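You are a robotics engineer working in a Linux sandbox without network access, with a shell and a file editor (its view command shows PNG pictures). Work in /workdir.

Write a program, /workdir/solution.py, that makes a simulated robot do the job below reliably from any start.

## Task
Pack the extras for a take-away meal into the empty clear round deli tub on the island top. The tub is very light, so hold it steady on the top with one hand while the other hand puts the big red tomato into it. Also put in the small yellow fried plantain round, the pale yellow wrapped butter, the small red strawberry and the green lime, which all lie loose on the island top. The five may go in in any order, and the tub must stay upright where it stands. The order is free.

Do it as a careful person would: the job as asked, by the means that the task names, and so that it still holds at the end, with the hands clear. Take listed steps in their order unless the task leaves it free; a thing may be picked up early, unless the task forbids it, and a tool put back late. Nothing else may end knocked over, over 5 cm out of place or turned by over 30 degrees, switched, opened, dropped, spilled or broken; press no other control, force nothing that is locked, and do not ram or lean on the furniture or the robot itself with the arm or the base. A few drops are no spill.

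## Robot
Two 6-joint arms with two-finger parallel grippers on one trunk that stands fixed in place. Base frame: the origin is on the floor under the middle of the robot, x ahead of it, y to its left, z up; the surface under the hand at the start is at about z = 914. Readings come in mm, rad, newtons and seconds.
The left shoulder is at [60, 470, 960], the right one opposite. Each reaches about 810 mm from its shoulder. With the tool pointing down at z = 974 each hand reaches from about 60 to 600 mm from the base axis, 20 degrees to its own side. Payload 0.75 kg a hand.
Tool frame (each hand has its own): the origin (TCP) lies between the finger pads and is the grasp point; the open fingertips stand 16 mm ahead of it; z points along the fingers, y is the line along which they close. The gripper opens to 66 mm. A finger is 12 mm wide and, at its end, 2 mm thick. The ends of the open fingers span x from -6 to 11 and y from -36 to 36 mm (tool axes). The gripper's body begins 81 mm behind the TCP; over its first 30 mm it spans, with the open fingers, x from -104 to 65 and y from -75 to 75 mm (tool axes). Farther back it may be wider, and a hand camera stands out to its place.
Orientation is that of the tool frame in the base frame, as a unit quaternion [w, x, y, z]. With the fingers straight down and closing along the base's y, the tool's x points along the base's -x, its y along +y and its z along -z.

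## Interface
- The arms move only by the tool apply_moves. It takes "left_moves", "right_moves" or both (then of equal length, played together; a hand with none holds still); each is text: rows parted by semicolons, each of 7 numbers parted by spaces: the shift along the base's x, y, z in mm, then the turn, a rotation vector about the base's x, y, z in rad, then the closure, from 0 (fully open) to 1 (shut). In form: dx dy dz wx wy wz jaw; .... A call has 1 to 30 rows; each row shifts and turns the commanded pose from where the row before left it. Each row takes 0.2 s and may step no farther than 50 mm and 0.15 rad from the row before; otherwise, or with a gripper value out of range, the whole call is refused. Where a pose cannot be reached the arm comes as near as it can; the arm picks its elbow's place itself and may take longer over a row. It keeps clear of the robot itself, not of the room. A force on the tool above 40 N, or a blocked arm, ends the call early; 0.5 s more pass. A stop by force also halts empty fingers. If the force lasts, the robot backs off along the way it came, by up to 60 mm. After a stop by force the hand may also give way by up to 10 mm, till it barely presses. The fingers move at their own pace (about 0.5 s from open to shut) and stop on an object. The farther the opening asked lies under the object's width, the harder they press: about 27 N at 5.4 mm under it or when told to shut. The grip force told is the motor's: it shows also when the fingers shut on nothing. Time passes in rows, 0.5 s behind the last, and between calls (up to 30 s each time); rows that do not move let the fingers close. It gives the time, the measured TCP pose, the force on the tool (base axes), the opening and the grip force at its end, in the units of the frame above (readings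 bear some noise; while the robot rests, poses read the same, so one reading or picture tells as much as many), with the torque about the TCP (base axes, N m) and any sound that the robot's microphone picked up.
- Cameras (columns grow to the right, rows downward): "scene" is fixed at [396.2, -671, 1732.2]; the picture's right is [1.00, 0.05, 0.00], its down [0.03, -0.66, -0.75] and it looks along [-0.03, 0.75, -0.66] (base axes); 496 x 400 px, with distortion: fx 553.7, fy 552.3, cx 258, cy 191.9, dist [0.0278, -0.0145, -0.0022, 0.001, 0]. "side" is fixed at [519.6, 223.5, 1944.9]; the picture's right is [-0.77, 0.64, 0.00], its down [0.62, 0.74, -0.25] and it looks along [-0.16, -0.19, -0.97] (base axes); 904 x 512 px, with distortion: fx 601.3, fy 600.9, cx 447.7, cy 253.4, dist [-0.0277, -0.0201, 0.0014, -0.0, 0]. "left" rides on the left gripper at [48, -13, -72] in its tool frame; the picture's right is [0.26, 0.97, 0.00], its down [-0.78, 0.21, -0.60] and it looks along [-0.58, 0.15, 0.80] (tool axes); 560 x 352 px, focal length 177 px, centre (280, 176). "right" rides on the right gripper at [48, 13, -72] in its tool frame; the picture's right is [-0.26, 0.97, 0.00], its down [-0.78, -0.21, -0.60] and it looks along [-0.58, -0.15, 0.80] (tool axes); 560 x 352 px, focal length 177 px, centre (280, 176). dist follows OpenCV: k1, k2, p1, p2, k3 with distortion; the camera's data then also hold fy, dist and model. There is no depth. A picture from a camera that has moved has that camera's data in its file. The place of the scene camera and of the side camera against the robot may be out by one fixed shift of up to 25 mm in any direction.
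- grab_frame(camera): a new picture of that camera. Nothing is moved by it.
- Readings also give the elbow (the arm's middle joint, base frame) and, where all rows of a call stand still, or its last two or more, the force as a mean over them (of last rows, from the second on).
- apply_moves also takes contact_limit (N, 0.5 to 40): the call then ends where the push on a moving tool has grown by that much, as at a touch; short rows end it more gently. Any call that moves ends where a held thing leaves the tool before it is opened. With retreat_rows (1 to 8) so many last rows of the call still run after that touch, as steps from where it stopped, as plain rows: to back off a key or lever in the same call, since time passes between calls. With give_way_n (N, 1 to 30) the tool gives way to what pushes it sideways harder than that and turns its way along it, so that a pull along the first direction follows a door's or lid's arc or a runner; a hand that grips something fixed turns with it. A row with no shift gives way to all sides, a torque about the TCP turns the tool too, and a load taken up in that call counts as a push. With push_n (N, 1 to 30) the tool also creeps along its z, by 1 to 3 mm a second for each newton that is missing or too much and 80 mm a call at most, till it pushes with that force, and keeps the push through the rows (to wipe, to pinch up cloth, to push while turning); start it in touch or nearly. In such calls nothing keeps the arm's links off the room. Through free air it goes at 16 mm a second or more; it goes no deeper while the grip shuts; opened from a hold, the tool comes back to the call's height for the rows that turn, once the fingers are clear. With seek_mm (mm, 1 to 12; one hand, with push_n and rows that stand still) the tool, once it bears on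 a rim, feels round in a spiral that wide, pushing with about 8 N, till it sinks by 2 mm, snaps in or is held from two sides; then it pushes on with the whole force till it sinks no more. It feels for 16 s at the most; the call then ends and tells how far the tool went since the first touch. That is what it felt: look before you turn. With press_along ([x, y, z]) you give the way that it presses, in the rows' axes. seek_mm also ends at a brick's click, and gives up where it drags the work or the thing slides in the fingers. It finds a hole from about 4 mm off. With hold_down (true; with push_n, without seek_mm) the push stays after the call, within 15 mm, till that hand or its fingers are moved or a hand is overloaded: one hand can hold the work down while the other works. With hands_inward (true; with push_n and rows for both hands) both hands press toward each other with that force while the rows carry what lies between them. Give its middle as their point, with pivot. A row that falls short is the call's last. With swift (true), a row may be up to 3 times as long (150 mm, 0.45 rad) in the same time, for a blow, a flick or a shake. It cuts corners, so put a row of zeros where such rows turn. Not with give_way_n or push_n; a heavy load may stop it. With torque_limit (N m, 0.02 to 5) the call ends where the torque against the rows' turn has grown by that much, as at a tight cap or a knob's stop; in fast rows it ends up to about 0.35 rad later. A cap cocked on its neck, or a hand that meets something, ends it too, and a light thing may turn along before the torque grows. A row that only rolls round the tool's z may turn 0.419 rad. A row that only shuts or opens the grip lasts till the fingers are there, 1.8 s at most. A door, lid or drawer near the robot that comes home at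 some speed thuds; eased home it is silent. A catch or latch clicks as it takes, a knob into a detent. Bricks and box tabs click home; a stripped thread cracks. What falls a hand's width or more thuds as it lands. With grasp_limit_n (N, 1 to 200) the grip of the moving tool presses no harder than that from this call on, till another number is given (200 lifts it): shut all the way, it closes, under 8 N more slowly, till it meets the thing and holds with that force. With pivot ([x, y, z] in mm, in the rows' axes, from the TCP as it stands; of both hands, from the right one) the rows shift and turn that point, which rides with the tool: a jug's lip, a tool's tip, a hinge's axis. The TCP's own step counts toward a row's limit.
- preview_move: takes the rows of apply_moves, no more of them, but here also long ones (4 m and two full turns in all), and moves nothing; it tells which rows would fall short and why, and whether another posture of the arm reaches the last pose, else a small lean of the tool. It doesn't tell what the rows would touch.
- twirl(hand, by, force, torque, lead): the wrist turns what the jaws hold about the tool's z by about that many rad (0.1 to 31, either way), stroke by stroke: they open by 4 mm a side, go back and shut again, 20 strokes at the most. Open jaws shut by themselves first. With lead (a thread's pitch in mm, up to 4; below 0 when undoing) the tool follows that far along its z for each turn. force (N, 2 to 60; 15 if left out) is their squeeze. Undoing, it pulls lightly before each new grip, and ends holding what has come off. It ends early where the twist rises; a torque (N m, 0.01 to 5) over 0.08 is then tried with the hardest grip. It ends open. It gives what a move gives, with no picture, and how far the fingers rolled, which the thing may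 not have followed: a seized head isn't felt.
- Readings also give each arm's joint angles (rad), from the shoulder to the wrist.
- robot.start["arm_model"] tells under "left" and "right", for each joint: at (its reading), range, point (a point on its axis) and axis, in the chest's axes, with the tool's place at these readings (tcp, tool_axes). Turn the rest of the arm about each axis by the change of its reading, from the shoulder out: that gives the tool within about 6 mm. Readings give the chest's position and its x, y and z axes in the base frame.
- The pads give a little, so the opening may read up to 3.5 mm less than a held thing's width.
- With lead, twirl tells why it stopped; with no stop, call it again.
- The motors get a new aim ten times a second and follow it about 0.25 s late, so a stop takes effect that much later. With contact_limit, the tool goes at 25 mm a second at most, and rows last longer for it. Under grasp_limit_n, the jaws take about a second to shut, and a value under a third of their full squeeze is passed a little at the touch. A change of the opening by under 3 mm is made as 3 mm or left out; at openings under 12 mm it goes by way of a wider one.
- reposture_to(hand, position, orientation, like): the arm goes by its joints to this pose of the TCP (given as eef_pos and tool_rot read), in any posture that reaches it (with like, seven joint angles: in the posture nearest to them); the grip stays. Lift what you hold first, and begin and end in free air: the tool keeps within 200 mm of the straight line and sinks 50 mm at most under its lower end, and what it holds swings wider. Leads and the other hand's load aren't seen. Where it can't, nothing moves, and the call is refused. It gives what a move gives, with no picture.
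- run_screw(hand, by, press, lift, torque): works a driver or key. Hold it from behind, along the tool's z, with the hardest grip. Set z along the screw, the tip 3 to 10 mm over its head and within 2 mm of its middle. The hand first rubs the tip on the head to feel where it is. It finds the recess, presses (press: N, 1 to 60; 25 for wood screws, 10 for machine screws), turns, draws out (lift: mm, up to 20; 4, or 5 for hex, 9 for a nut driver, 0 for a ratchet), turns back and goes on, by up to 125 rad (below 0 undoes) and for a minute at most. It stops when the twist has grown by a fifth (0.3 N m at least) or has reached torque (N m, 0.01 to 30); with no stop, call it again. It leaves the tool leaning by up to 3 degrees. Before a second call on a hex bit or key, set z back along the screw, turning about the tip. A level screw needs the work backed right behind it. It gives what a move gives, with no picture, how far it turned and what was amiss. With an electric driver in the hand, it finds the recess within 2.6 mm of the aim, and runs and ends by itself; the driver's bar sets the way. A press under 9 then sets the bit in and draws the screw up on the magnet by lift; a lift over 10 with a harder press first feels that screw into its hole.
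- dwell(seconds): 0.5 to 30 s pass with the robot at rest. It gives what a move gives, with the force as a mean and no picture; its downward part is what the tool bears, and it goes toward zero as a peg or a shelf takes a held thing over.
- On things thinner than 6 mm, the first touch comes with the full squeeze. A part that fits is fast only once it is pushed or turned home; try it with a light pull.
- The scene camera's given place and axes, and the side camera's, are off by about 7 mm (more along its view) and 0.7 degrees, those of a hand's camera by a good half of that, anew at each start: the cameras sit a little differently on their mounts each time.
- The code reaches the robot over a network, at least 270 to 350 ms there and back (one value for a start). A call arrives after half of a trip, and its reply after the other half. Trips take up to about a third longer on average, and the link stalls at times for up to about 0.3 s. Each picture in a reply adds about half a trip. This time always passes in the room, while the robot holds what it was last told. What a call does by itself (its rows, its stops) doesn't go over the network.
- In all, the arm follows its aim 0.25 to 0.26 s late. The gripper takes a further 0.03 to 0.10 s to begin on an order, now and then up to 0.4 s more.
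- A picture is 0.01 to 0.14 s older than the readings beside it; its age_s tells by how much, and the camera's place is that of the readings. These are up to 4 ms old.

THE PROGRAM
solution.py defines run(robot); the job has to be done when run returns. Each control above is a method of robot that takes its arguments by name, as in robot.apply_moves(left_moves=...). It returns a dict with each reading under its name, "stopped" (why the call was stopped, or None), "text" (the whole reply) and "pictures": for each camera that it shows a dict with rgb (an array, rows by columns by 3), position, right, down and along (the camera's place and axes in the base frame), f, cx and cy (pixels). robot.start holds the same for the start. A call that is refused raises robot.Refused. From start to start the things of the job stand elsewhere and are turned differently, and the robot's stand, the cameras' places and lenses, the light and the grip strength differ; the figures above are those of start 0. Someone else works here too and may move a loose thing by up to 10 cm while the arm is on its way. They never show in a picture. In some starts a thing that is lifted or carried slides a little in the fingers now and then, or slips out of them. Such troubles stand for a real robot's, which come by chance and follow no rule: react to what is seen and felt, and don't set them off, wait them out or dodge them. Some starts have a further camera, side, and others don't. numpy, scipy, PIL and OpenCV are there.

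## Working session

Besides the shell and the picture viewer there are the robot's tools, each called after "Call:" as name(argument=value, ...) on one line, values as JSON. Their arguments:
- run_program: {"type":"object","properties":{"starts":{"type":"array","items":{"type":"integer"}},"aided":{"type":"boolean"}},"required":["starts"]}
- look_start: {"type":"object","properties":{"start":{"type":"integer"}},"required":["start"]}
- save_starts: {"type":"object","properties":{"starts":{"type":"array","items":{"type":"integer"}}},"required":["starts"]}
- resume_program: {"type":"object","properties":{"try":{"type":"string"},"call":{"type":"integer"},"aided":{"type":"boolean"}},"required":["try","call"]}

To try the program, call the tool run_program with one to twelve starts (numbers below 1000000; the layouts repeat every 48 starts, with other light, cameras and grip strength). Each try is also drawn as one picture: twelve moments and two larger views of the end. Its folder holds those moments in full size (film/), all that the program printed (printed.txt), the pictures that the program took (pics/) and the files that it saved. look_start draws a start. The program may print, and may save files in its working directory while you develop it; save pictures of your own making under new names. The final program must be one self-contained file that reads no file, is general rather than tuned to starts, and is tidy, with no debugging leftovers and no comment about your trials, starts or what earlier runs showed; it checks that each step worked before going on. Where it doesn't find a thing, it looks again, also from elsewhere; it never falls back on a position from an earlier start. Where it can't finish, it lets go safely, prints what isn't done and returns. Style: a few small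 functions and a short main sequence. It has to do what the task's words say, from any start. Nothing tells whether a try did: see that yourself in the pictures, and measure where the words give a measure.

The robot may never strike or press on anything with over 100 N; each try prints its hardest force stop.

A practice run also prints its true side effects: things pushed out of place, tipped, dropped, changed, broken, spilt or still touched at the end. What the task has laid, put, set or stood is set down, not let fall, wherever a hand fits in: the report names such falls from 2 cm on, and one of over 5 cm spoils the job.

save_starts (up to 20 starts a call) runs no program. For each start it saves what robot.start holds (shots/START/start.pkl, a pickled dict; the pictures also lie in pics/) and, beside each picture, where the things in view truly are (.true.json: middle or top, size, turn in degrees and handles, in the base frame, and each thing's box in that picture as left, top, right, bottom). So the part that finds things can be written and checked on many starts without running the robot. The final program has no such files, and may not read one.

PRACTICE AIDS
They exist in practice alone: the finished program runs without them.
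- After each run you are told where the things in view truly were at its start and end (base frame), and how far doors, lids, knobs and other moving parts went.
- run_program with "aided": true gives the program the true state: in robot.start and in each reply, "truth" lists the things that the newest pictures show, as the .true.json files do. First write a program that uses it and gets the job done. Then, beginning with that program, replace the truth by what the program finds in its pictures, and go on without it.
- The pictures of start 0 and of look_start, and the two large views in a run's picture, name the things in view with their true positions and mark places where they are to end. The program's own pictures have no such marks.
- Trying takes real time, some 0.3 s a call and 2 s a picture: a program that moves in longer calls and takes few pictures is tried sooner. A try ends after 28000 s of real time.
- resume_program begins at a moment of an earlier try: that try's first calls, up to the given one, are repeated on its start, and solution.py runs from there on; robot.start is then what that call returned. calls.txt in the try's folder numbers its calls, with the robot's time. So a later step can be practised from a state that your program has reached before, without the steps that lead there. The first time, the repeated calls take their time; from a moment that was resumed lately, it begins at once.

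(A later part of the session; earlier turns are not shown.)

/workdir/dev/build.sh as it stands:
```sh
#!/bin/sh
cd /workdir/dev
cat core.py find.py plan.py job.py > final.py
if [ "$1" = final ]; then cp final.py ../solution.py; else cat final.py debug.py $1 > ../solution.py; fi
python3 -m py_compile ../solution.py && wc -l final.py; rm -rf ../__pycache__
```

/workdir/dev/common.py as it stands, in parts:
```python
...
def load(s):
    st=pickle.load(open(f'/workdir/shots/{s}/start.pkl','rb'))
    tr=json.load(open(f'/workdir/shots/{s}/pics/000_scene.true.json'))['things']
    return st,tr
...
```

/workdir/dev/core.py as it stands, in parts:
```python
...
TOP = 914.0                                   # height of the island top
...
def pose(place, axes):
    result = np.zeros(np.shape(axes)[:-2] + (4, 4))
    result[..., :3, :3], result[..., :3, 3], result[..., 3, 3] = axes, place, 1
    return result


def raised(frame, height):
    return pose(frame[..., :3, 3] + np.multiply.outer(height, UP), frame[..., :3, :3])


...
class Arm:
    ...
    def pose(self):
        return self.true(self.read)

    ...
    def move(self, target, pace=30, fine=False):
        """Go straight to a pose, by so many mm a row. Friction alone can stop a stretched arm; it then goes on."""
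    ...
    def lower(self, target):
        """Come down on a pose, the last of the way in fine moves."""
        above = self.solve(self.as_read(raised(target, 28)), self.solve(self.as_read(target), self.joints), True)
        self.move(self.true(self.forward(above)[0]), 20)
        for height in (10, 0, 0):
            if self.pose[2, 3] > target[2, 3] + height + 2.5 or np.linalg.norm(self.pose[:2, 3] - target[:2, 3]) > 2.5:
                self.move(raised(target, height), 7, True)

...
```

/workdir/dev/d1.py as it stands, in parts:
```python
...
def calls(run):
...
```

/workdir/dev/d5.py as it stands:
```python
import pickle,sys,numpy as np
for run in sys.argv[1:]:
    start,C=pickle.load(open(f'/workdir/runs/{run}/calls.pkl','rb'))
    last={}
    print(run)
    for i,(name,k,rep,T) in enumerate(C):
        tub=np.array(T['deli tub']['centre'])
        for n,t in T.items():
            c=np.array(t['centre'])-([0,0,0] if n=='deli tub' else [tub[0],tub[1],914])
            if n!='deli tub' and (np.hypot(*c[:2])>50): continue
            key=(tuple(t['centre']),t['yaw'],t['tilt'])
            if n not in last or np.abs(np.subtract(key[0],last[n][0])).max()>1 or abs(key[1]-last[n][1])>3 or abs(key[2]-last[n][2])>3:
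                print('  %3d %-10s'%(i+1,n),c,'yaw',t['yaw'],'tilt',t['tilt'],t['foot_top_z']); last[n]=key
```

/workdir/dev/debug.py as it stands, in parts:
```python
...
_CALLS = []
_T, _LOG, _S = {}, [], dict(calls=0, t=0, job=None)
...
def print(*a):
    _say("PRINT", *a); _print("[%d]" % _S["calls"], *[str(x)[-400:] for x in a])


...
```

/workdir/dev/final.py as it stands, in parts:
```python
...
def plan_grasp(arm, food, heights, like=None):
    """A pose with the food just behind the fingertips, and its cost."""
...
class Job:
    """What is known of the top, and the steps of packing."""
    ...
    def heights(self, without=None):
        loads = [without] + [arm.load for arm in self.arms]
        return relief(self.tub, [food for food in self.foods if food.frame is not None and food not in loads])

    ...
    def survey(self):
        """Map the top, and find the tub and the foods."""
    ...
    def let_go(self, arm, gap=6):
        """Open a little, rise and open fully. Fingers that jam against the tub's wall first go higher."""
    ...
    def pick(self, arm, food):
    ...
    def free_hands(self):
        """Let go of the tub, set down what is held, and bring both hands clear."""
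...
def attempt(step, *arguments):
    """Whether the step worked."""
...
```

```bash
cd /workdir; cat runs/015_start0/log.txt | grep -v -e "look left" -e "look right" -e "moved err" | cut -c1-240 | tail -n +110 | head -70; python3 - <<'E'
import pickle,numpy as np
start,C=pickle.load(open('/workdir/runs/015_start0/calls.pkl','rb'))
for i in list(range(82,89))+list(range(116,121))+list(range(221,226)):
    n,k,r,T=C[i]
    print(i+1,n,r.get('time_s'),r.get('left_eef_pos'),r.get('left_gripper_width'),r.get('left_grasp_force'),r.get('stopped'), T['butter']['centre'],T['butter']['tilt'],T['butter']['yaw'])
print(C[85][2]['text'])
print(C[85][1])
E
```

```text
[251 466s]    jaw left 0.0 -> 35.4 3.7
[252 467s] -- put_in left 
[256 472s]    tub moved 0.0 [-2.  0.] tilt (0, 143.0, [534.0, 167.0, 953.0]) ['5.7/6.6', '8.0/9.8']
[260 480s]    lowered left [-21.5  17.2  78.6] ang [  5.   0. -34.] err [ 0.6  0.9 -0.3] [0.5 0.2 0.1] F 18 load [-20.4  18.4  68.5] true [-24.  19.  67.]
[261 481s]    jaw left 41.0 -> 41.1 0.1
[264 485s] -- check_packed left plantain
[267 486s]    tub moved 3.2 [-1.  0.] tilt (0, 142.0, [536.0, 168.0, 953.0]) ['4.6/6.9', '10.0/11.3']
[267 486s] tub [535. 168.] err [-1.  0.] tilt 0 | stra IN[ 5.  3. 14.]true[11. 29. 19.] | toma IN[ -4. -16.  41.]true[-11.  -9.  30.] | butt e[-8. -9.  6.] | lime IN[15. 20. 54.]true[15. 19. 53.] | plan IN[-23.  20.  66.]true[-23.  19.  67.
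[267 486s] == pack butter
[267 486s] -- pick left butter
[270 492s]    follow butter moved 6.2 agree 0.72 [-2.5 -5.9  7.1]
[274 500s]    lowered left [-110.5 -123.2   35.2] ang [ -0.  -8. -92.] err [-0.6 -0.7  3.2] [-0.7 -1.3 -0.4] F 10
[275 501s]    jaw left 0.0 -> 60.9 7.3
[276 504s] STOPPED stopped in row 3 (left hand): the held thing left the tool; the commanded pose is now the measured one
[276 504s] PRINT Setback: stopped in row 3 (left hand): the held thing left the tool; the commanded pose is now the measured one
[276 504s] == free_hands
[277 506s] -- set_down left
[279 510s] PRINT Setback: the butter is not in the hand
[279 510s] == free_hands
[280 513s]    jaw left 20.0 -> 20.1 0.2
[285 521s] -- look_again 
[300 549s]    tub moved 1.0 [-2.  0.] tilt (0, 142.0, [536.0, 168.0, 953.0]) ['11.5/11.9', '2.2/5.2', '6.1/10.2', '0.6/3.9', '0.0/4.5', '6.1/6.1', '0.0/3.3']
[300 549s] tub [534. 168.] err [-2.  0.] tilt 0 | stra IN[ 5.  3. 14.]true[11. 29. 19.] | toma IN[ -4. -16.  41.]true[-11.  -9.  30.] | butt e[-12.  -4.   6.] | lime IN[15. 20. 54.]true[15. 19. 53.] | plan IN[-23.  20.  66.]true[-23.  19.  
[300 549s] == pack butter
[300 549s] -- pick left butter
[303 558s]    follow butter moved 11.2 agree 0.85 [-2.4 -9.5  7.7]
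[307 565s]    lowered left [-108.7 -128.1   35.4] ang [ 1. -7. 97.] err [-0.  -1.1  5.1] [-0.6 -0.4 -0.3] F 6
[308 567s]    jaw left 0.0 -> 64.3 4.0
[309 569s] STOPPED stopped in row 3 (left hand): the held thing left the tool; the commanded pose is now the measured one
[309 569s] PRINT Setback: stopped in row 3 (left hand): the held thing left the tool; the commanded pose is now the measured one
[309 569s] == free_hands
[310 572s] -- set_down left
[312 576s] PRINT Setback: the butter is not in the hand
[312 576s] == free_hands
[313 578s]    jaw left 20.0 -> 20.1 0.2
[318 586s] -- look_again 
[333 615s]    tub moved 0.0 [-2.  0.] tilt (0, 142.0, [536.0, 168.0, 953.0]) ['11.5/12.1', '5.6/5.6', '5.5/9.4', '-0.3/4.7', '0.6/2.6', '6.0/6.0', '2.6/3.0']
[333 615s] tub [534. 168.] err [-2.  0.] tilt 0 | stra IN[ 5.  3. 14.]true[11. 29. 19.] | toma IN[ -4. -16.  41.]true[-11.  -9.  30.] | butt e[-10. -11.   6.] | lime IN[15. 20. 54.]true[15. 19. 53.] | plan IN[-23.  20.  66.]true[-23.  19.  
[333 615s] == free_hands
[333 615s] PRINT Not done: the butter is not in the tub.
[333 615s] end; cpu 100 real 1008
83 apply_moves 152.7 [453.9, 31.9, 954.9] 66.0 0.1 None [457.0, 34.0, 945.0] 0 87.0
84 apply_moves 154.8 [454.3, 31.4, 953.6] 47.3 2.9 None [455.0, 34.0, 945.0] 0 85.0
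85 apply_moves 156.8 [454.5, 32.3, 987.6] 42.5 6.2 None [455.0, 38.0, 953.0] 70 92.0
86 apply_moves 159.3 [452.8, 32.5, 1038.2] 20.7 0.1 stopped in row 3 (left hand): the held thing left the tool; the commanded pose is now the measured one [424.0, 54.0, 934.0] 100 -11.0
87 apply_moves 160.6 [452.4, 32.1, 1038.5] 26.5 0.1 None [424.0, 54.0, 934.0] 100 -11.0
88 apply_moves 162.1 [452.7, 31.6, 1075.4] 26.5 0.0 None [424.0, 54.0, 934.0] 100 -11.0
89 apply_moves 163.3 [452.6, 32.1, 1081.6] 26.5 0.1 None [424.0, 54.0, 934.0] 100 -11.0
117 apply_moves 218.7 [417.3, 40.7, 949.2] 61.5 5.6 None [427.0, 47.0, 934.0] 111 -14.0
118 apply_moves 221.0 [416.3, 40.4, 974.6] 39.1 0.7 stopped in row 3 (left hand): the held thing left the tool; the commanded pose is now the measured one [427.0, 49.0, 934.0] 111 -18.0
119 apply_moves 223.3 [420.1, 36.9, 1035.3] 18.4 0.1 stopped in row 2 (left hand): the held thing left the tool; the commanded pose is now the measured one [427.0, 49.0, 934.0] 111 -19.0
120 apply_moves 224.6 [419.4, 37.8, 1035.1] 24.5 0.1 None [427.0, 49.0, 934.0] 111 -19.0
121 apply_moves 226.2 [418.9, 38.2, 1073.9] 24.5 0.1 None [427.0, 49.0, 934.0] 111 -19.0
222 apply_moves 411.0 [392.4, 185.5, 937.3] 35.7 2.9 None [427.0, 51.0, 934.0] 100 -6.0
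223 apply_moves 412.5 [392.7, 184.4, 963.6] 35.7 3.0 None [427.0, 51.0, 934.0] 100 -6.0
224 apply_moves 415.1 [394.8, 185.8, 1029.9] 20.1 0.1 stopped in row 3 (left hand): the held thing left the tool; the commanded pose is now the measured one [427.0, 51.0, 934.0] 100 -6.0
225 apply_moves 416.4 [395.3, 186.1, 1029.8] 26.2 0.0 None [427.0, 51.0, 934.0] 100 -6.0
226 apply_moves 417.9 [396.1, 185.1, 1060.1] 26.2 0.0 None [427.0, 51.0, 934.0] 100 -6.0
time_s: 159.3
left_eef_pos: [452.8, 32.5, 1038.2]
left_tool_rot: [0.136, 0.695, -0.683, 0.18]
left_contact_force: [-13.1, 12.8, -8.2]
left_torque: [-0.31, -0.26, 0.06]
left_gripper_width: 20.7
left_grasp_force: 0.1
left_joint angles: [0.745, 0.609, 0.0, 0.808, 0.286, 1.368, 2.325]
left_elbow: [222.0, 320.0, 1172.1]
right_eef_pos: [290.5, -421.2, 1126.6]
right_tool_rot: [0.144, 0.029, 0.989, 0.005]
right_contact_force: [-1.1, -0.1, -1.4]
right_torque: [0.13, -0.14, 0.07]
right_gripper_width: 66.0
right_grasp_force: 0.1
right_joint angles: [0.272, -0.567, 0.0, 1.892, -0.075, 1.538, 0.321]
right_elbow: [-46.9, -500.1, 1244.9]
left joints allow a turn about the tool's z of: [5.236, -0.698]
chest position: [-0.2, 0.1, 960.0]
chest axes: [[1.0, 0.0, 0.0], [0.0, 1.0, 0.0], [0.0, 0.0, 1.0]]
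stopped in row 3 (left hand): the held thing left the tool; the commanded pose is now the measured one
{'left_moves': '-2.33422 1.89462 25.77464 -0.04252 -0.03299 0.01350 1.00000;-0.86813 0.66174 20.18782 -0.03299 -0.02380 0.00987 1.00000;-0.72277 0.82850 20.05769 -0.03375 -0.02685 0.01035 1.00000'}
```

```bash
cd /workdir; cat runs/015_start8/log.txt | grep -v -e "look left" -e "look right" -e "moved err" | cut -c1-260 | head -110; python3 dev/d5.py 015_start8
```

```text
[ 14  23s]    tub moved 0.0 [-3. -4.] tilt (0, 122.0, [518.0, 38.0, 953.0]) ['10.3/11.5', '8.3/8.7', '7.4/8.8', '0.0/4.0', '6.3/6.6', '9.8/9.8', '0.0/3.3']
[ 14  23s] tub [515.  34.] err [-3. -4.] tilt 0 | stra e[-1. -1. -1.] | toma e[-0. -5. -0.] | butt e[-4. -0. -5.] | lime e[ 0. -1.  1.] | plan e[-1. -3.  0.]
[ 14  23s] == pack strawberry
[ 14  23s] -- pick right strawberry
[ 17  33s]    follow strawberry moved 0.6 agree 0.89 [-2.  -1.4 -1.4]
[ 20  38s]    lowered right [ 121.2 -271.4   22.5] ang [23.  0.  1.] err [0.2 0.9 1.8] [-0.1  0.4 -0.1] F 21
[ 21  42s]    jaw right 0.0 -> 25.1 6.0
[ 22  43s] -- set_down right
[ 29  54s]    lowered right [-166.2    5.8   23.6] ang [23.  0. -0.] err [0.1 0.8 0.8] [ 1.2 -1.4  0.8] F 24 load [-163.3    6.8   15.3] true [-161.    6.   13.]
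[ 30  55s]    jaw right 30.3 -> 30.0 0.1
[ 33  59s] -- pick left strawberry
[ 38  67s]    follow strawberry moved 3.9 agree 0.89 [-2.6 -3.8 -1.5]
[ 41  73s]    lowered left [-159.2    6.2   21.1] ang [0. 0. 0.] err [ 0.7  0.9 -1.8] [ 0.6  0.3 -0.1] F 17
[ 42  76s]    jaw left 0.0 -> 24.7 3.7
[ 43  78s] -- put_in left 
[ 47  83s]    tub moved 1.0 [-3. -3.] tilt (0, 122.0, [518.0, 38.0, 953.0]) ['7.4/7.9', '8.0/9.4']
[ 50  88s]    lowered left [ 22.  -16.6  53.2] ang [ 26. -21. -41.] err [ 0.8 -0.  -0.7] [0.4 0.5 0.1] F 25 load [ 24.8 -18.   44.8] true [ 24. -18.  48.]
[ 51  90s]    jaw left 30.7 -> 30.8 0.1
[ 54  93s] -- check_packed left strawberry
[ 57  95s]    tub moved 1.0 [-2. -3.] tilt (0, 122.0, [518.0, 38.0, 953.0]) ['12.7/13.2', '7.6/8.0']
[ 57  95s] tub [516.  35.] err [-2. -3.] tilt 0 | stra IN[-14. -11.  17.]true[-14. -10.  16.] | toma e[-0. -5. -0.] | butt e[-4. -0. -5.] | lime e[ 0. -1.  1.] | plan e[-1. -3.  0.]
[ 57  95s] == pack tomato
[ 57  95s] -- pick left tomato
[ 60 101s]    follow tomato moved 1.1 agree 0.91 [-0.6 -4.4  0.7]
[ 63 107s]    lowered left [-90.1 146.6  37.7] ang [-0. -0.  0.] err [ 0.3  1.  -0.6] [ 0.3  0.1 -0.2] F 14
[ 64 108s]    jaw left 0.0 -> 56.6 3.5
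[ 65 110s] -- hold_tub right left
[ 68 117s]    jaw right 30.0 -> 30.0 0.2
[ 71 122s]    tub moved 1.4 [-1. -2.] tilt (0, 122.0, [518.0, 38.0, 953.0]) ['4.7/5.6', '9.5/9.5']
[ 74 127s]    lowered right [-54.1   0.8  81.7] ang [ 10.  56. -90.] err [-1.6  1.4  0.2] [-0.3  0.5  0.5] F 14
[ 75 130s]    jaw right 0.0 -> 6.1 13.6
[ 75 130s] -- put_in left 
[ 82 142s]    lowered left [-0.3 22.5 86.2] ang [  7. -34. -85.] err [-0.6 -1.3 -2. ] [ 0.1 -0.5 -0.3] F 26 load [ 0.3 16.5 73.9] true [ 8. 19. 72.]
[ 83 143s]    jaw left 62.6 -> 62.3 0.1
[ 89 153s]    jaw right 24.1 -> 23.9 0.0
[ 92 157s] -- check_packed right tomato
[ 96 164s]    tub moved 6.1 [-2. -3.] tilt (0, 121.0, [513.0, 40.0, 953.0]) ['6.4/6.4', '6.4/6.7']
[ 96 164s] tub [511.  37.] err [-2. -3.] tilt 0 | stra IN[-14. -11.  17.]true[-25.  -7.  16.] | toma IN[10. -9. 37.]true[ 11. -11.  35.] | butt e[-4. -0. -5.] | lime e[ 0. -1.  1.] | plan e[-1. -3.  0.]
[ 96 164s] == pack butter
[ 96 164s] -- pick right butter
[ 99 170s]    follow butter moved 3.2 agree 0.89 [-1.3 -2.2 -3.4]
[102 175s]    lowered right [ -37.4 -209.9   35.6] ang [-0. -1. 53.] err [-0.8  1.4  1.3] [-0.3 -0.2  0. ] F 13
[103 178s]    jaw right 0.0 -> 46.7 4.7
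[104 180s] STOPPED stopped in row 3 (right hand): the held thing left the tool; the commanded pose is now the measured one
[104 180s] PRINT Setback: stopped in row 3 (right hand): the held thing left the tool; the commanded pose is now the measured one
[104 180s] == free_hands
[105 182s] STOPPED stopped in row 2 (right hand): the held thing left the tool; the commanded pose is now the measured one
[105 182s] PRINT Setback: stopped in row 2 (right hand): the held thing left the tool; the commanded pose is now the measured one
[105 182s] == free_hands
[106 183s]    jaw right 19.3 -> 19.4 0.1
[111 191s] -- look_again 
[126 216s]    tub moved 1.0 [-3. -3.] tilt (0, 121.0, [513.0, 40.0, 953.0]) ['5.7/6.5', '6.3/7.4', '6.3/7.3', '0.0/4.7', '1.9/5.4', '3.1/6.3', '0.0/4.3']
[126 216s] tub [510.  37.] err [-3. -3.] tilt 0 | stra IN[-14. -11.  17.]true[-25.  -7.  16.] | toma IN[10. -9. 37.]true[ 11. -11.  35.] | butt e[-4. -2. -5.] | lime e[ 0. -1.  1.] | plan e[-1. -2. -0.]
[126 216s] == pack butter
[126 216s] -- pick right butter
[129 223s]    follow butter moved 2.9 agree 0.89 [-1.8 -2.1 -3.4]
[132 229s]    lowered right [ -41.9 -213.9   35.6] ang [ 0.  0. 55.] err [-0.   1.5  1.9] [-0.2  0.4 -0.2] F 11
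[133 231s]    jaw right 0.0 -> 47.5 3.6
[134 233s] -- put_in right 
[138 237s]    tub moved 5.4 [-32. -84.] tilt (0, 90.0, [547.0, 119.0, 953.0]) ['3.8/4.9', '3.0/6.4']
[142 244s]    lowered right [-15.3  15.9  87. ] ang [31. 34. 24.] err [-0.1  0.3 -3.2] [-0.   0.1 -0.4] F 25 load [-13.7  19.4  77.3] true [-57. -65.  68.]
[143 246s]    jaw right 50.8 -> 50.9 0.1
[146 249s] -- check_packed right butter
[149 251s]    tub moved 1.4 [-42. -93.] tilt (0, 90.0, [558.0, 127.0, 953.0]) ['3.1/4.5', '3.7/5.4']
[149 251s] tub [516.  34.] err [-42. -93.] tilt 0 | stra IN[-14. -11.  17.]true[-25.   7.  16.] | toma IN[10. -9. 37.]true[  4. -15.  35.] | butt IN[-42.  13.  27.]true[-82. -81.  31.] | lime e[ 0. -1.  1.] | plan e[-1. -2. -0.]
[149 251s] == pack lime
[149 251s] -- pick right lime
[152 257s]    follow lime moved 0.5 agree 0.90 [ 0.5 -0.7  0.9]
[155 262s]    lowered right [-122.  -347.7   27.9] ang [-0. -0.  0.] err [ 1.1 -0.1  1.1] [ 0.2 -0.1 -0.1] F 8
[156 265s]    jaw right 0.0 -> 41.0 5.1
[157 267s] -- put_in right 
[161 274s]    tub moved 0.0 [-42. -93.] tilt (0, 90.0, [558.0, 127.0, 953.0]) ['1.1/6.9', '2.2/5.2']
[165 281s]    lowered right [ 6.9 20.1 75.8] ang [  24.   46. -120.] err [-1.8 -1.2 -2.5] [-0.7  0.3  0.3] F 16 load [ 8.5 25.2 69.8] true [-37. -68.  68.]
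[166 282s]    jaw right 46.7 -> 46.7 0.0
[169 286s] -- check_packed right lime
[173 293s]    tub moved 0.0 [ -49. -104.] tilt (0, 88.0, [565.0, 138.0, 953.0]) ['2.6/5.4', '2.4/5.5']
[173 293s] PRINT Setback: the lime is not seen in the tub
[173 293s] == free_hands
[177 302s] -- look_again 
[192 326s]    tub moved 0.0 [ -49. -104.] tilt (0, 88.0, [565.0, 138.0, 953.0]) ['2.6/6.0', '2.4/5.5', '2.4/7.3', '0.0/4.7', '3.1/4.6', '3.9/5.6', '0.0/4.1']
[192 326s] tub [516.  34.] err [ -49. -104.] tilt 0 | stra IN[-14. -11.  17.]true[-25.   8.  16.] | toma IN[10. -9. 37.]true[  3. -15.  35.] | butt IN[-42.  13.  27.]true[-90. -92.  31.] | lime e[-2. -4. -2.] | plan e[-1. -2. -0.]
[192 326s] == pack lime
[192 326s] -- pick right lime
[192 326s] PRINT Setback: the lime is out of reach
[192 326s] == free_hands
[192 326s] -- look_again 
[207 355s]    tub moved 0.0 [ -49. -104.] tilt (0, 88.0, [565.0, 138.0, 953.0]) ['2.7/6.0', '3.0/4.9', '3.2/5.9', '0.0/4.4', '3.3/4.5', '3.9/5.1', '0.0/4.1']
[207 355s] tub [516.  34.] err [ -49. -104.] tilt 0 | stra IN[-14. -11.  17.]true[-25.   8.  16.] | toma IN[10. -9. 37.]true[  3. -15.  35.] | butt IN[-42.  13.  27.]true[-90. -92.  31.] | lime e[-2. -4. -2.] | plan e[-1. -2. -0.]
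[207 355s] == pack lime
[207 355s] -- pick right lime
[207 355s] PRINT Setback: the lime is out of reach
[207 355s] == free_hands
[207 355s] -- look_again 
[222 385s]    tub moved 0.0 [ -49. -104.] tilt (0, 88.0, [565.0, 138.0, 953.0]) ['2.8/5.8', '2.7/4.6', '3.7/8.0', '0.0/4.7', '3.9/3.9', '3.8/4.9', '0.0/3.9']
[222 385s] tub [516.  34.] err [ -49. -104.] tilt 0 | stra IN[-14. -11.  17.]true[-25.   8.  16.] | toma IN[10. -9. 37.]true[  3. -15.  35.] | butt IN[-42.  13.  27.]true[-90. -92.  31.] | lime e[-2. -4. -2.] | plan e[-2. -2. -0.]
[222 385s] == pack plantain
[222 385s] -- pick left plantain
[225 393s]    follow plantain moved 1.3 agree 0.90 [-1.3 -2.7  1.1]
[228 399s]    lowered left [-119.9  -90.5   23.9] ang [ 18. -14. -37.] err [-1.1  0.7 -4.4] [ 0.6  0.2 -0.2] F 25
[229 402s]    jaw left 0.0 -> 35.3 7.7
[230 403s] -- put_in left 
[234 410s]    tub moved 0.0 [ -49. -104.] tilt (0, 88.0, [565.0, 138.0, 953.0]) ['3.7/4.9', '1.3/5.5']
[237 416s]    lowered left [-0.9 23.2 75.5] ang [ 15. -20. 109.] err [-0.4 -0.5 -5.9] [0.3 0.7 0.1] F 25 load [-0.9 23.3 64.9] true [-48. -78.  64.]
[238 418s]    jaw left 41.3 -> 41.4 0.0
[241 421s] -- check_packed left plantain
[245 428s]    tub moved 2.2 [ -47. -105.] tilt (0, 88.0, [565.0, 138.0, 953.0]) ['2.1/9.4', '2.0/4.8']
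[245 428s] tub [518.  33.] err [ -47. -105.] tilt 0 | stra IN[-14. -11.  17.]true[-25.   8.  16.] | toma IN[10. -9. 37.]true[  3. -15.  35.] | butt IN[-42.  13.  27.]true[-95. -92.  31.] | lime e[-2. -4. -2.] | plan IN[14.  5. 16.]true[-30. -99.  14.]
[245 428s] == pack lime
[245 428s] -- pick right lime
[247 435s] PRINT Setback: the lime is out of reach
015_start8
    1 deli tub   [518.  38. 953.] yaw 122.0 tilt 0 [914.0, 992.0]
   45 strawberry [ 10. -20. 102.] yaw -145.0 tilt 34 [997.0, 1035.0]
   46 strawberry [ 10. -20. 100.] yaw -145.0 tilt 34 [995.0, 1033.0]
   48 strawberry [ 22. -18.  71.] yaw -138.0 tilt 33 [966.0, 1005.0]
   49 strawberry [ 24. -20.  62.] yaw -138.0 tilt 33 [956.0, 996.0]
   50 strawberry [ 24. -18.  48.] yaw -138.0 tilt 33 [943.0, 982.0]
   51 strawberry [-3. -4. 15.] yaw -118.0 tilt 126 [906.0, 952.0]
   52 strawberry [-14. -10.  16.] yaw -33.0 tilt 98 [910.0, 950.0]
   75 deli tub   [514.  40. 954.] yaw 121.0 tilt 1 [914.0, 995.0]
   75 strawberry [-22.  13.  16.] yaw -34.0 tilt 125 [909.0, 951.0]
   76 strawberry [-21.  14.  16.] yaw -30.0 tilt 124 [909.0, 950.0]
   77 tomato     [  8.  14. 106.] yaw 48.0 tilt 32 [976.0, 1064.0]
   79 tomato     [ 10.  19. 102.] yaw 53.0 tilt 28 [974.0, 1058.0]
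   80 tomato     [ 8. 18. 89.] yaw 53.0 tilt 28 [961.0, 1045.0]
   81 tomato     [ 8. 18. 77.] yaw 56.0 tilt 15 [956.0, 1026.0]
   81 strawberry [-22.  14.  15.] yaw -28.0 tilt 126 [909.0, 950.0]
   82 tomato     [ 8. 19. 72.] yaw 58.0 tilt 3 [959.0, 1014.0]
   83 tomato     [11. -9. 36.] yaw 39.0 tilt 73 [902.0, 997.0]
   83 strawberry [-25.  -6.  16.] yaw -75.0 tilt 107 [909.0, 952.0]
  136 deli tub   [547. 118. 953.] yaw 90.0 tilt 0 [914.0, 992.0]
  136 tomato     [  4. -14.  35.] yaw 7.0 tilt 74 [902.0, 996.0]
  136 strawberry [-25.   7.  16.] yaw -105.0 tilt 106 [909.0, 951.0]
  139 deli tub   [558. 125. 953.] yaw 91.0 tilt 0 [914.0, 992.0]
  139 tomato     [  4. -14.  35.] yaw 8.0 tilt 74 [902.0, 996.0]
  139 strawberry [-25.   7.  16.] yaw -104.0 tilt 106 [909.0, 951.0]
  141 deli tub   [558. 127. 953.] yaw 90.0 tilt 0 [914.0, 992.0]
  141 strawberry [-25.   7.  16.] yaw -105.0 tilt 106 [909.0, 951.0]
  163 deli tub   [560. 129. 953.] yaw 88.0 tilt 0 [914.0, 992.0]
  163 tomato     [  3. -15.  35.] yaw 5.0 tilt 74 [902.0, 996.0]
  163 strawberry [-25.   8.  16.] yaw -107.0 tilt 106 [909.0, 951.0]
  164 deli tub   [561. 132. 953.] yaw 87.0 tilt 0 [914.0, 992.0]
  164 tomato     [  3. -15.  35.] yaw 4.0 tilt 74 [902.0, 996.0]
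  164 strawberry [-25.   8.  16.] yaw -108.0 tilt 106 [909.0, 951.0]
  166 deli tub   [565. 138. 953.] yaw 88.0 tilt 0 [914.0, 992.0]
  166 tomato     [  3. -15.  35.] yaw 5.0 tilt 75 [902.0, 996.0]
  166 strawberry [-25.   8.  16.] yaw -107.0 tilt 106 [909.0, 951.0]
```

```bash
cd /workdir; sed -n 130,142p runs/015_start8/calls.txt | cut -c1-400; python3 - <<'E'
import pickle,numpy as np
start,C=pickle.load(open('/workdir/runs/015_start8/calls.pkl','rb'))
for i in list(range(100,107))+list(range(130,143)):
    n,k,r,T=C[i]
    print(i+1,n,r.get('time_s'),r.get('right_eef_pos'),r.get('right_gripper_width'),r.get('right_grasp_force'),r.get('stopped'), T['butter']['centre'],T['butter']['tilt'],T['butter']['yaw'],T['butter']['foot_top_z'],T['deli tub']['centre'])
E
ls runs/015_start8/film; cat runs/015_start8/printed.txt | tail -30
```

```text
130 226.2 s apply_moves
131 227.6 s apply_moves
132 228.8 s apply_moves
133 230.8 s apply_moves
134 232.7 s apply_moves
135 234.4 s apply_moves
136 237.4 s apply_moves
137 237.7 s grab_frame
138 238.5 s grab_frame
139 241.2 s apply_moves
140 242.4 s apply_moves
141 243.3 s apply_moves
142 244.3 s apply_moves
101 apply_moves 174.0 [473.7, -172.3, 962.4] 65.7 0.0 None [474.0, -172.0, 945.0] 0 54.0 [914.0, 976.0] [513.0, 40.0, 953.0]
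102 apply_moves 175.4 [472.9, -169.6, 952.8] 65.7 0.0 None [474.0, -172.0, 945.0] 0 54.0 [914.0, 976.0] [513.0, 40.0, 953.0]
103 apply_moves 177.6 [472.9, -169.6, 951.1] 46.7 4.7 None [472.0, -171.0, 945.0] 0 52.0 [914.0, 976.0] [513.0, 40.0, 953.0]
104 apply_moves 179.7 [473.7, -169.0, 979.5] 31.2 6.1 stopped in row 3 (right hand): the held thing left the tool; the commanded pose is now the measured one [469.0, -175.0, 945.0] 0 55.0 [914.0, 976.0] [513.0, 40.0, 953.0]
105 apply_moves 181.5 [474.7, -168.7, 1034.7] 13.3 0.0 stopped in row 2 (right hand): the held thing left the tool; the commanded pose is now the measured one [469.0, -176.0, 945.0] 0 56.0 [914.0, 976.0] [513.0, 40.0, 953.0]
106 apply_moves 182.7 [474.7, -168.5, 1032.5] 19.4 0.1 None [469.0, -176.0, 945.0] 0 56.0 [914.0, 976.0] [513.0, 40.0, 953.0]
107 apply_moves 184.3 [475.3, -167.9, 1061.7] 19.4 0.0 None [469.0, -176.0, 945.0] 0 56.0 [914.0, 976.0] [513.0, 40.0, 953.0]
131 apply_moves 227.6 [466.7, -175.4, 964.1] 65.7 0.1 None [469.0, -176.0, 945.0] 0 56.0 [914.0, 976.0] [513.0, 40.0, 953.0]
132 apply_moves 228.8 [466.7, -174.7, 953.8] 65.7 0.1 None [469.0, -176.0, 945.0] 0 56.0 [914.0, 976.0] [513.0, 40.0, 953.0]
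133 apply_moves 230.8 [466.8, -175.1, 950.9] 47.5 3.6 None [467.0, -175.0, 945.0] 0 54.0 [914.0, 976.0] [513.0, 40.0, 953.0]
134 apply_moves 232.7 [467.2, -175.2, 981.5] 45.2 3.5 None [466.0, -175.0, 966.0] 36 55.0 [917.0, 1015.0] [513.0, 40.0, 953.0]
135 apply_moves 234.4 [466.5, -175.6, 1036.3] 45.2 4.2 None [465.0, -175.0, 1021.0] 36 54.0 [972.0, 1070.0] [513.0, 40.0, 953.0]
136 apply_moves 237.4 [490.9, 52.2, 1044.6] 45.2 3.4 None [492.0, 65.0, 1026.0] 28 35.0 [978.0, 1074.0] [547.0, 118.0, 953.0]
137 grab_frame None None None None None [492.0, 66.0, 1027.0] 28 36.0 [978.0, 1075.0] [547.0, 119.0, 953.0]
138 grab_frame None None None None None [492.0, 66.0, 1027.0] 29 36.0 [978.0, 1075.0] [547.0, 119.0, 953.0]
139 apply_moves 241.2 [504.2, 47.3, 1021.9] 44.8 3.3 None [503.0, 60.0, 1003.0] 25 41.0 [956.0, 1050.0] [558.0, 125.0, 953.0]
140 apply_moves 242.4 [502.7, 48.0, 1010.1] 44.8 3.1 None [502.0, 61.0, 991.0] 24 40.0 [945.0, 1038.0] [558.0, 126.0, 953.0]
141 apply_moves 243.3 [502.3, 49.2, 1010.1] 44.8 3.6 None [501.0, 62.0, 991.0] 24 40.0 [945.0, 1038.0] [558.0, 127.0, 953.0]
142 apply_moves 244.3 [502.6, 48.9, 1000.6] 44.8 3.1 None [501.0, 62.0, 982.0] 23 40.0 [936.0, 1028.0] [558.0, 127.0, 953.0]
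143 apply_moves 245.7 [502.0, 49.0, 999.0] 50.9 0.1 None [476.0, 46.0, 945.0] 0 24.0 [914.0, 976.0] [558.0, 127.0, 953.0]
00_0s.png
01_42s.png
02_77s.png
03_102s.png
04_145s.png
05_194s.png
06_237s.png
07_275s.png
08_355s.png
09_412s.png
10_462s.png
11_493s.png
[104] Setback: stopped in row 3 (right hand): the held thing left the tool; the commanded pose is now the measured one
[105] Setback: stopped in row 2 (right hand): the held thing left the tool; the commanded pose is now the measured one
[173] Setback: the lime is not seen in the tub
[192] Setback: the lime is out of reach
[207] Setback: the lime is out of reach
[247] Setback: the lime is out of reach
[262] Setback: the lime is out of reach
[277] Not done: the lime is not in the tub.
```

```bash
cd /workdir; cat > dev/d8.py <<'E'
import pickle,sys,glob,numpy as np
from scipy.spatial.transform import Rotation as R
np.set_printoptions(precision=1,suppress=True,linewidth=200)
for run in sorted(glob.glob('/workdir/runs/'+sys.argv[1])):
    try: start,C=pickle.load(open(run+'/calls.pkl','rb'))
    except Exception as e: continue
    for i,(n,k,r,T) in enumerate(C[:-3]):
        if n!='apply_moves' or 'grasp_limit_n' not in k: continue
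        side='left' if 'left_moves' in k else 'right'
        if not k[side+'_moves'].endswith('1.00000'): continue
        p=np.array(r[side+'_eef_pos'])
        name=min(T,key=lambda t:np.linalg.norm(np.array(T[t]['centre'])-p))
        if len(sys.argv)>2 and name not in sys.argv[2]: continue
        t0=T[name]; out='%s %3d %s %-6s w %.1f f %.1f c %s yaw %d tilt %d'%(run[-12:],i+1,side[0],name[:6],r[side+'_gripper_width'],r[side+'_grasp_force'],np.array(t0['centre'])-p,t0['yaw'],t0['tilt'])
        for j in (1,2,3):
            n2,k2,r2,T2=C[i+j]
            if n2!='apply_moves' or side+'_moves' not in k2: break
            out+=' | w %.1f dz %.0f tilt %d'%(r2[side+'_gripper_width'],T2[name]['centre'][2]-r2[side+'_eef_pos'][2],T2[name]['tilt'])+(' X' if r2['stopped'] else '')
        print(out)
E
python3 dev/d8.py '*' butter; python3 - <<'E'
import pickle,json
start,C=pickle.load(open('/workdir/runs/015_start8/calls.pkl','rb'))
for k,t in C[0][3].items(): print(t)
E
```

```text
/013_start15  88 l butter w 47.5 f 4.4 c [13.1 -3.7 -1.2] yaw -57 tilt 0 | w 47.2 dz -1 tilt 0 | w 47.2 dz -5 tilt 47
s/013_start8  88 r butter w 46.7 f 4.1 c [-0.7 -0.9 -6.1] yaw 55 tilt 0 | w 44.5 dz -12 tilt 20 | w 44.5 dz -12 tilt 34
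s/015_start0  84 l butter w 47.3 f 2.9 c [ 0.7  2.6 -8.6] yaw 85 tilt 0 | w 42.5 dz -35 tilt 70 | w 20.7 dz -104 tilt 100 X | w 26.5 dz -104 tilt 100
s/015_start0 117 l butter w 61.5 f 5.6 c [  9.7   6.3 -15.2] yaw -14 tilt 111 | w 39.1 dz -41 tilt 111 X | w 18.4 dz -101 tilt 111 X | w 24.5 dz -101 tilt 111
s/015_start0 147 l butter w 64.6 f 4.1 c [  3.3  16.2 -15.4] yaw -12 tilt 111 | w 38.1 dz -45 tilt 111 X | w 13.3 dz -104 tilt 100 | w 0.0 dz -84 tilt 100
s/015_start0 275 l butter w 60.9 f 7.3 c [  5.2   9.7 -20.7] yaw -18 tilt 111 | w 35.7 dz -42 tilt 110 X | w 4.8 dz -105 tilt 100 | w 0.0 dz -99 tilt 100
s/015_start0 308 l butter w 64.3 f 4.0 c [  7.8  11.9 -22.9] yaw -15 tilt 100 | w 46.2 dz -47 tilt 100 X | w 0.0 dz -114 tilt 100 | w 0.0 dz -87 tilt 100
s/015_start2 106 l butter w 46.2 f 4.7 c [ 5.8 -1.2  1.4] yaw -48 tilt 0 | w 46.2 dz -2 tilt 22 | w 46.2 dz -2 tilt 16 | w 46.0 dz -13 tilt 92
s/015_start8 103 r butter w 46.7 f 4.7 c [-0.9 -1.4 -6.1] yaw 52 tilt 0 | w 31.2 dz -34 tilt 0 X | w 13.3 dz -90 tilt 0 X | w 19.4 dz -88 tilt 0
s/015_start8 133 r butter w 47.5 f 3.6 c [ 0.2  0.1 -5.9] yaw 54 tilt 0 | w 45.2 dz -16 tilt 36 | w 45.2 dz -15 tilt 36 | w 45.2 dz -19 tilt 28
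{'name': 'empty deli tub', 'centre': [518.0, 38.0, 953.0], 'size': [112.0, 112.0, 78.0], 'yaw': 122.0, 'tilt': 0, 'foot_top_z': [914.0, 992.0]}
{'name': 'tomato', 'centre': [425.0, 186.0, 938.0], 'size': [60.0, 58.0, 51.0], 'yaw': 141.0, 'tilt': 7, 'foot_top_z': [908.0, 968.0]}
{'name': 'fried plantain round', 'centre': [399.0, -55.0, 928.0], 'size': [38.0, 38.0, 28.0], 'yaw': -70.0, 'tilt': 0, 'foot_top_z': [914.0, 942.0]}
{'name': 'wrapped butter', 'centre': [474.0, -172.0, 945.0], 'size': [75.0, 50.0, 62.0], 'yaw': 54.0, 'tilt': 0, 'foot_top_z': [914.0, 976.0]}
{'name': 'hulled strawberry', 'centre': [640.0, -236.0, 927.0], 'size': [27.0, 27.0, 27.0], 'yaw': -99.0, 'tilt': 0, 'foot_top_z': [914.0, 941.0]}
{'name': 'lime', 'centre': [392.0, -313.0, 933.0], 'size': [45.0, 53.0, 45.0], 'yaw': -39.0, 'tilt': 40, 'foot_top_z': [895.0, 971.0]}
```

```bash
cd /workdir; cat dev/h1.py dev/h2.py dev/lg.py dev/common.py; ls runs/015_start8/pics | head -50
```

```text
exec(open('lg.py').read())
ims=[]
for run in sys.argv[1:]:
    log,top=loadlog(run); foods={f.name:f for f in menu()}
    for e in log:
        if e['tag'] not in('left','right') or not e['hands']: continue
        P,w,load,grip,mount=e['hands'][e['tag']=='right']
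        if not load: continue
        v=mk(e); H=v.pose@np.linalg.inv(mount); f=foods[load]; true=(np.linalg.inv(H)@np.r_[e['truth'][load]['centre'],1])[:3]
        v.pose=mount
        g=f.fit(grip,[v],np.array([8,1,8,.1,.4,.1]))
        print(run,e['call'],'%-10s'%load,'true',true,'prior err',grip[:3,3]-true,'fit err',g[:3,3]-true,'turn',np.degrees(turn_of(g[:3,:3]@grip[:3,:3].T)),'agree %.2f %.2f'%(f.agreement(grip,[v]),f.agreement(g,[v])))
        im=v.rgb.copy()
        for fr,c in((grip,(0,0,255)),(g,(255,0,255))):
            cv2.polylines(im,[cv2.convexHull(np.int32(v.pixels(skin(f,fr))))],True,c,1)
        ims.append(im[60:330,130:430])
montage(ims,6)
exec(open('lg.py').read())
name=sys.argv[1]; f={f.name:f for f in menu()}[name]
g=np.arange(-44,45,1.0); G=np.stack(np.meshgrid(g,g,g,indexing='ij'),-1).reshape(-1,3)
out=np.zeros(len(G)); cnt=np.zeros(len(G)); n=0; crops=[]
for run in sys.argv[2:]:
    log,top=loadlog(run)
    for e in log:
        t=e['truth'].get(name)
        if not t or t['tilt']>1 or t['centre'][2]>950 or e['tag'] in('first',): continue
        v=mk(e); c=np.array(t['centre']); F=pose(c,turn(np.radians(t['yaw'])*UP))
        d=np.linalg.norm(c-v.pose[:3,3]); px=v.pixels(c)
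        if not(25<px[0]<v.rgb.shape[1]-25 and 25<px[1]<v.rgb.shape[0]-25) or (c-v.pose[:3,3])@v.pose[:3,2]<50: continue
        if e['tag']=='scene' and e['call']>30: continue
        m=f.mask(v)
        if f.agreement(pose(c-[0,0,5*(name=='butter')],F[:3,:3]@turn(UP*np.pi/2)),[v])<0.55: continue
        m=cv2.morphologyEx(m,cv2.MORPH_CLOSE,np.ones((7,7)))
        bare=(m==0)&(v.dark==0)&(v.chroma<13)
        p=np.int32(v.pixels(placed(F,G))+.5); ok=(p[:,0]>=0)&(p[:,1]>=0)&(p[:,0]<m.shape[1])&(p[:,1]<m.shape[0])
        out[ok]+=bare[p[ok,1],p[ok,0]]; cnt[ok]+=1; n+=1
        r=int(55*v.lens[0,0]/((c-v.pose[:3,3])@v.pose[:3,2])); crop=cv2.getRectSubPix(v.rgb,(2*r,2*r),tuple(map(float,px))); crops.append(cv2.resize(crop,(150,150),interpolation=cv2.INTER_CUBIC))
print(n)
V=(out/np.maximum(cnt,1)<0.13).reshape(89,89,89)&(g[None,None]>=-t['size'][2]/2)
ims=[]
for ax in range(3):
    im=np.uint8(V.any(ax).T[::-1]*255); im=cv2.resize(im,(150*2,150*2),interpolation=cv2.INTER_NEAREST); ims.append(np.dstack([im]*3))
for z in range(-30,40,5):
    s=V[:,:,44+z]
    if s.any(): i,j=np.nonzero(s); print(z,'x',i.min()-44,i.max()-44,'y',j.min()-44,j.max()-44,'area',s.sum())
print('volume',V.sum()/1000,'centroid',G[V.ravel()].mean(0))
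np.save('/tmp/hull_%s.npy'%name,G[V.ravel()])
montage(crops[:36],12,'/tmp/a.png'); A=cv2.imread('/tmp/a.png')[:,:,::-1]; B=np.hstack(ims); B=np.pad(B,((0,0),(0,A.shape[1]-B.shape[1]),(0,0)))
cv2.imwrite('/tmp/m.png',np.vstack([A,B])[:,:,::-1])
exec(open('/workdir/dev/core.py').read()+open('/workdir/dev/find.py').read()+open('/workdir/dev/plan.py').read())
import pickle,time,glob,sys
np.set_printoptions(precision=1,suppress=True,linewidth=200)
def loadlog(run):
    d=glob.glob(f'/workdir/runs/{run}*')[0]
    log,(grey,weight,bare,sp)=pickle.load(open(d+'/log.pkl','rb'))
    top=TopMap(); top.grey,top.weight,top.bare=np.float32(grey),np.float32(weight),bare; top.known=np.float32(top.weight>0)
    top.veins=(blurred(top.grey,top.known,1.2)-blurred(top.grey,top.known,6))*top.known
    for e in log:
        if e['tag']=='first': e['pose']=sp
    return log,top
def mk(e):
    K,P=e['lens'],e['pose']
    return View(dict(rgb=cv2.imdecode(e['rgb'],1),f=K[0,0],fy=K[1,1],cx=K[0,2]+.5,cy=K[1,2]+.5,position=P[:3,3],right=P[:3,0],down=P[:3,1],along=P[:3,2]))
def montage(ims,nc,name='/tmp/m.png'):
    H=max(i.shape[0] for i in ims); W=max(i.shape[1] for i in ims)
    ims=[np.pad(i,((0,H-i.shape[0]),(0,W-i.shape[1]),(0,0))) for i in ims]
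    while len(ims)%nc: ims.append(ims[0]*0)
    cv2.imwrite(name,np.vstack([np.hstack(ims[i:i+nc]) for i in range(0,len(ims),nc)])[:,:,::-1])
import pickle, json, numpy as np, cv2, os, glob
def load(s):
    st=pickle.load(open(f'/workdir/shots/{s}/start.pkl','rb'))
    tr=json.load(open(f'/workdir/shots/{s}/pics/000_scene.true.json'))['things']
    return st,tr
def starts():
    return sorted(int(os.path.basename(d)) for d in glob.glob('/workdir/shots/*'))
000_left.json
000_left.png
000_right.json
000_right.png
000_scene.json
000_scene.png
000_side.json
000_side.png
002_left.json
002_left.png
005_left.json
005_left.png
007_left.json
007_left.png
011_right.json
011_right.png
013_right.json
013_right.png
016_right.json
016_right.png
020_right.json
020_right.png
021_scene.json
021_scene.png
031_right.json
031_right.png
046_left.json
046_left.png
047_scene.json
047_scene.png
057_left.json
057_left.png
058_scene.json
058_scene.png
069_left.json
069_left.png
070_scene.json
070_scene.png
072_left.json
072_left.png
073_scene.json
073_scene.png
085_right.json
085_right.png
086_scene.json
086_scene.png
094_left.json
094_left.png
115_right.json
115_right.png
```

```bash
cd /workdir/dev; python3 h2.py butter 015_start8 015_start2 015_start0 014_start3 014_start6 014_start15 014_start17 014_start20 2>&1 | tail -20
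```

```text
73
-30 x -31 31 y -23 20 area 2134
-25 x -34 34 y -25 22 area 2519
-20 x -34 36 y -26 23 area 2736
-15 x -36 36 y -26 24 area 2783
-10 x -38 35 y -26 24 area 2759
-5 x -37 34 y -24 23 area 2650
0 x -36 30 y -23 22 area 2448
5 x -33 27 y -21 21 area 2094
10 x -31 23 y -20 19 area 1715
15 x -28 19 y -18 19 area 1295
20 x -23 13 y -15 18 area 799
25 x -18 -1 y -8 14 area 260
volume 118.914 centroid [-2.  -0.5 -7.7]
```

View /tmp/m.png

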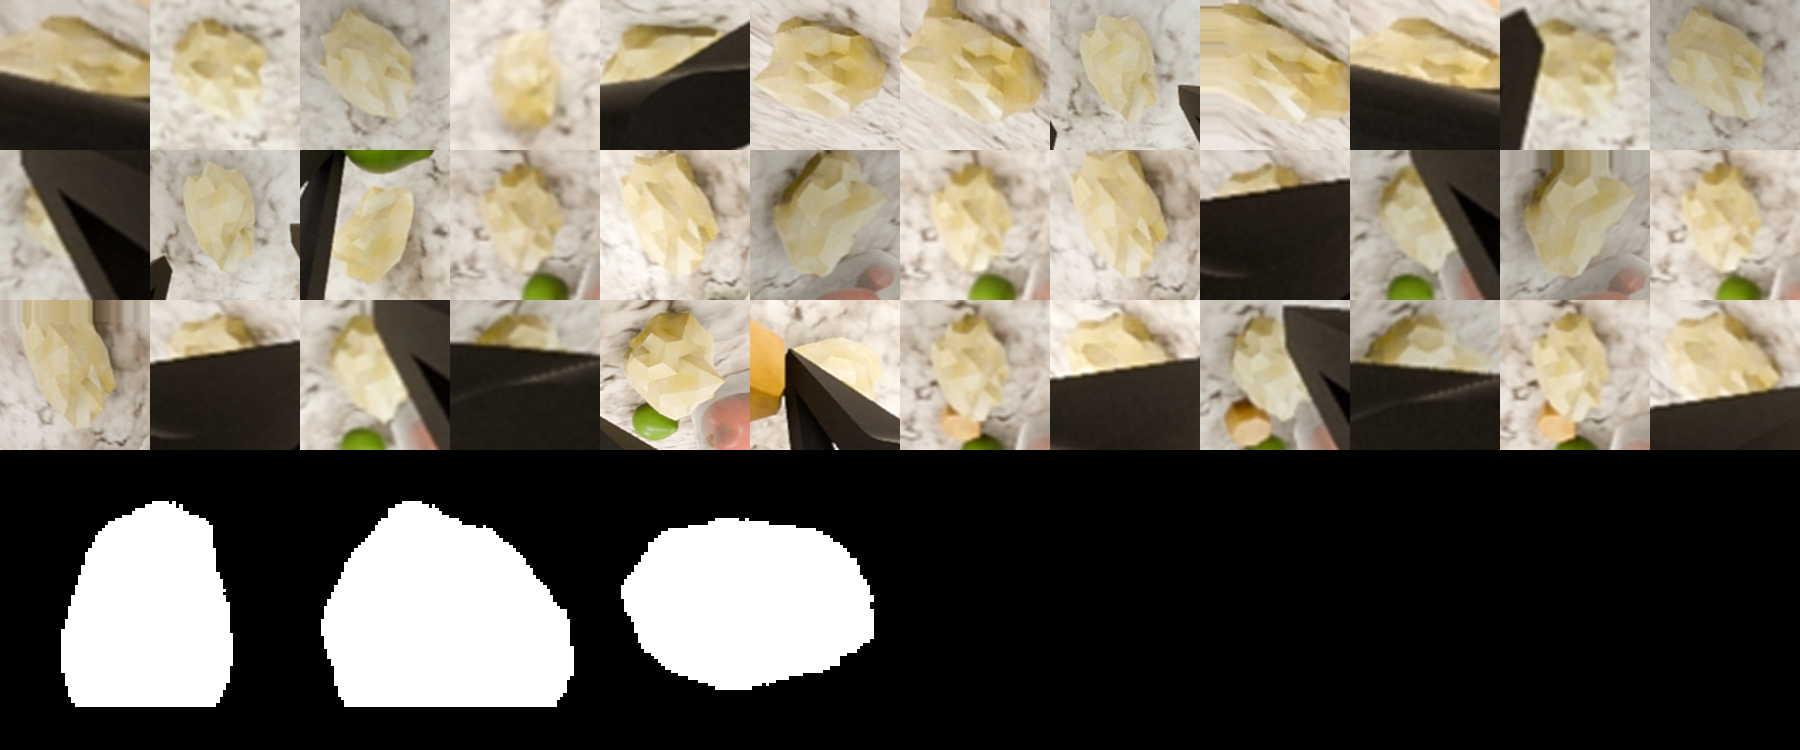

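```bash
cd /workdir/dev; python3 - <<'E'
exec(open('common.py').read())
for s in (2,8,15,3,6,20):
    st,tr=load(s); print(s,[(t['name'],t['centre']) for t in tr if 'tub' in t['name'] or 'butter' in t['name']])
E
cat > x1.py <<'E'


def _plain_run(robot):
    global GRIP_FORCE
    job = Job(robot); job.survey()
    x, y = _T["deli tub"]["centre"][:2]
    GRIP_FORCE = FORCES[min(FORCES, key=lambda k: np.hypot(k[0] - x, k[1] - y))]
    print("force", GRIP_FORCE)
    food = job.foods[2]
    arm = min(job.arms, key=lambda arm: plan_grasp(arm, food, job.heights(food))[1])
    def trial(food, arm):
        job.pick(arm, food); start = arm.pose
        def tell(): 
            t = _T[food.name]; return " | w %.1f f %.1f dz %.0f tilt %d" % (arm.width, _CALLS[-1][2][arm.side + "_grasp_force"], t["centre"][2] - arm.pose[2, 3], t["tilt"])
        out = tell()
        arm.move(pose(start[:3, 3] + [-20, 0, 15], start[:3, :3]), 30); out += tell()
        arm.move(start, 30); out += tell()
        arm.lower(raised(arm.pose, TOP + food.half[2] + 1 - (arm.pose @ arm.grip)[2, 3])); job.let_go(arm)
        print(food.name, "depth", food.in_hand[2], out, "after", _T[food.name]["tilt"])
    for depth in (-5, 1, -5, 1, 8):
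        food.in_hand[2] = depth
        if not attempt(trial, food, arm): attempt(job.free_hands)
    for food in job.foods:
        if food.name != "butter":
            arm = min(job.arms, key=lambda arm: plan_grasp(arm, food, job.heights(food))[1])
            if not attempt(trial, food, arm): attempt(job.free_hands)
    job.free_hands()
E
```

```text
2 [('empty deli tub', [444.0, 72.0, 953.0]), ('wrapped butter', [343.0, -70.0, 945.0])]
8 [('empty deli tub', [518.0, 38.0, 953.0]), ('wrapped butter', [474.0, -172.0, 945.0])]
15 [('empty deli tub', [465.0, 122.0, 953.0]), ('wrapped butter', [353.0, -181.0, 945.0])]
3 [('empty deli tub', [510.0, 131.0, 953.0]), ('wrapped butter', [501.0, -34.0, 945.0])]
6 [('empty deli tub', [518.0, 3.0, 953.0]), ('wrapped butter', [412.0, -161.0, 945.0])]
20 [('empty deli tub', [584.0, 32.0, 953.0]), ('wrapped butter', [426.0, -318.0, 945.0])]
```

```bash
cd /workdir/dev; echo 'FORCES = {(444,72):5,(518,38):9,(465,122):14,(510,131):27}' >> x1.py; ./build.sh x1.py
```

```text
996 final.py
```

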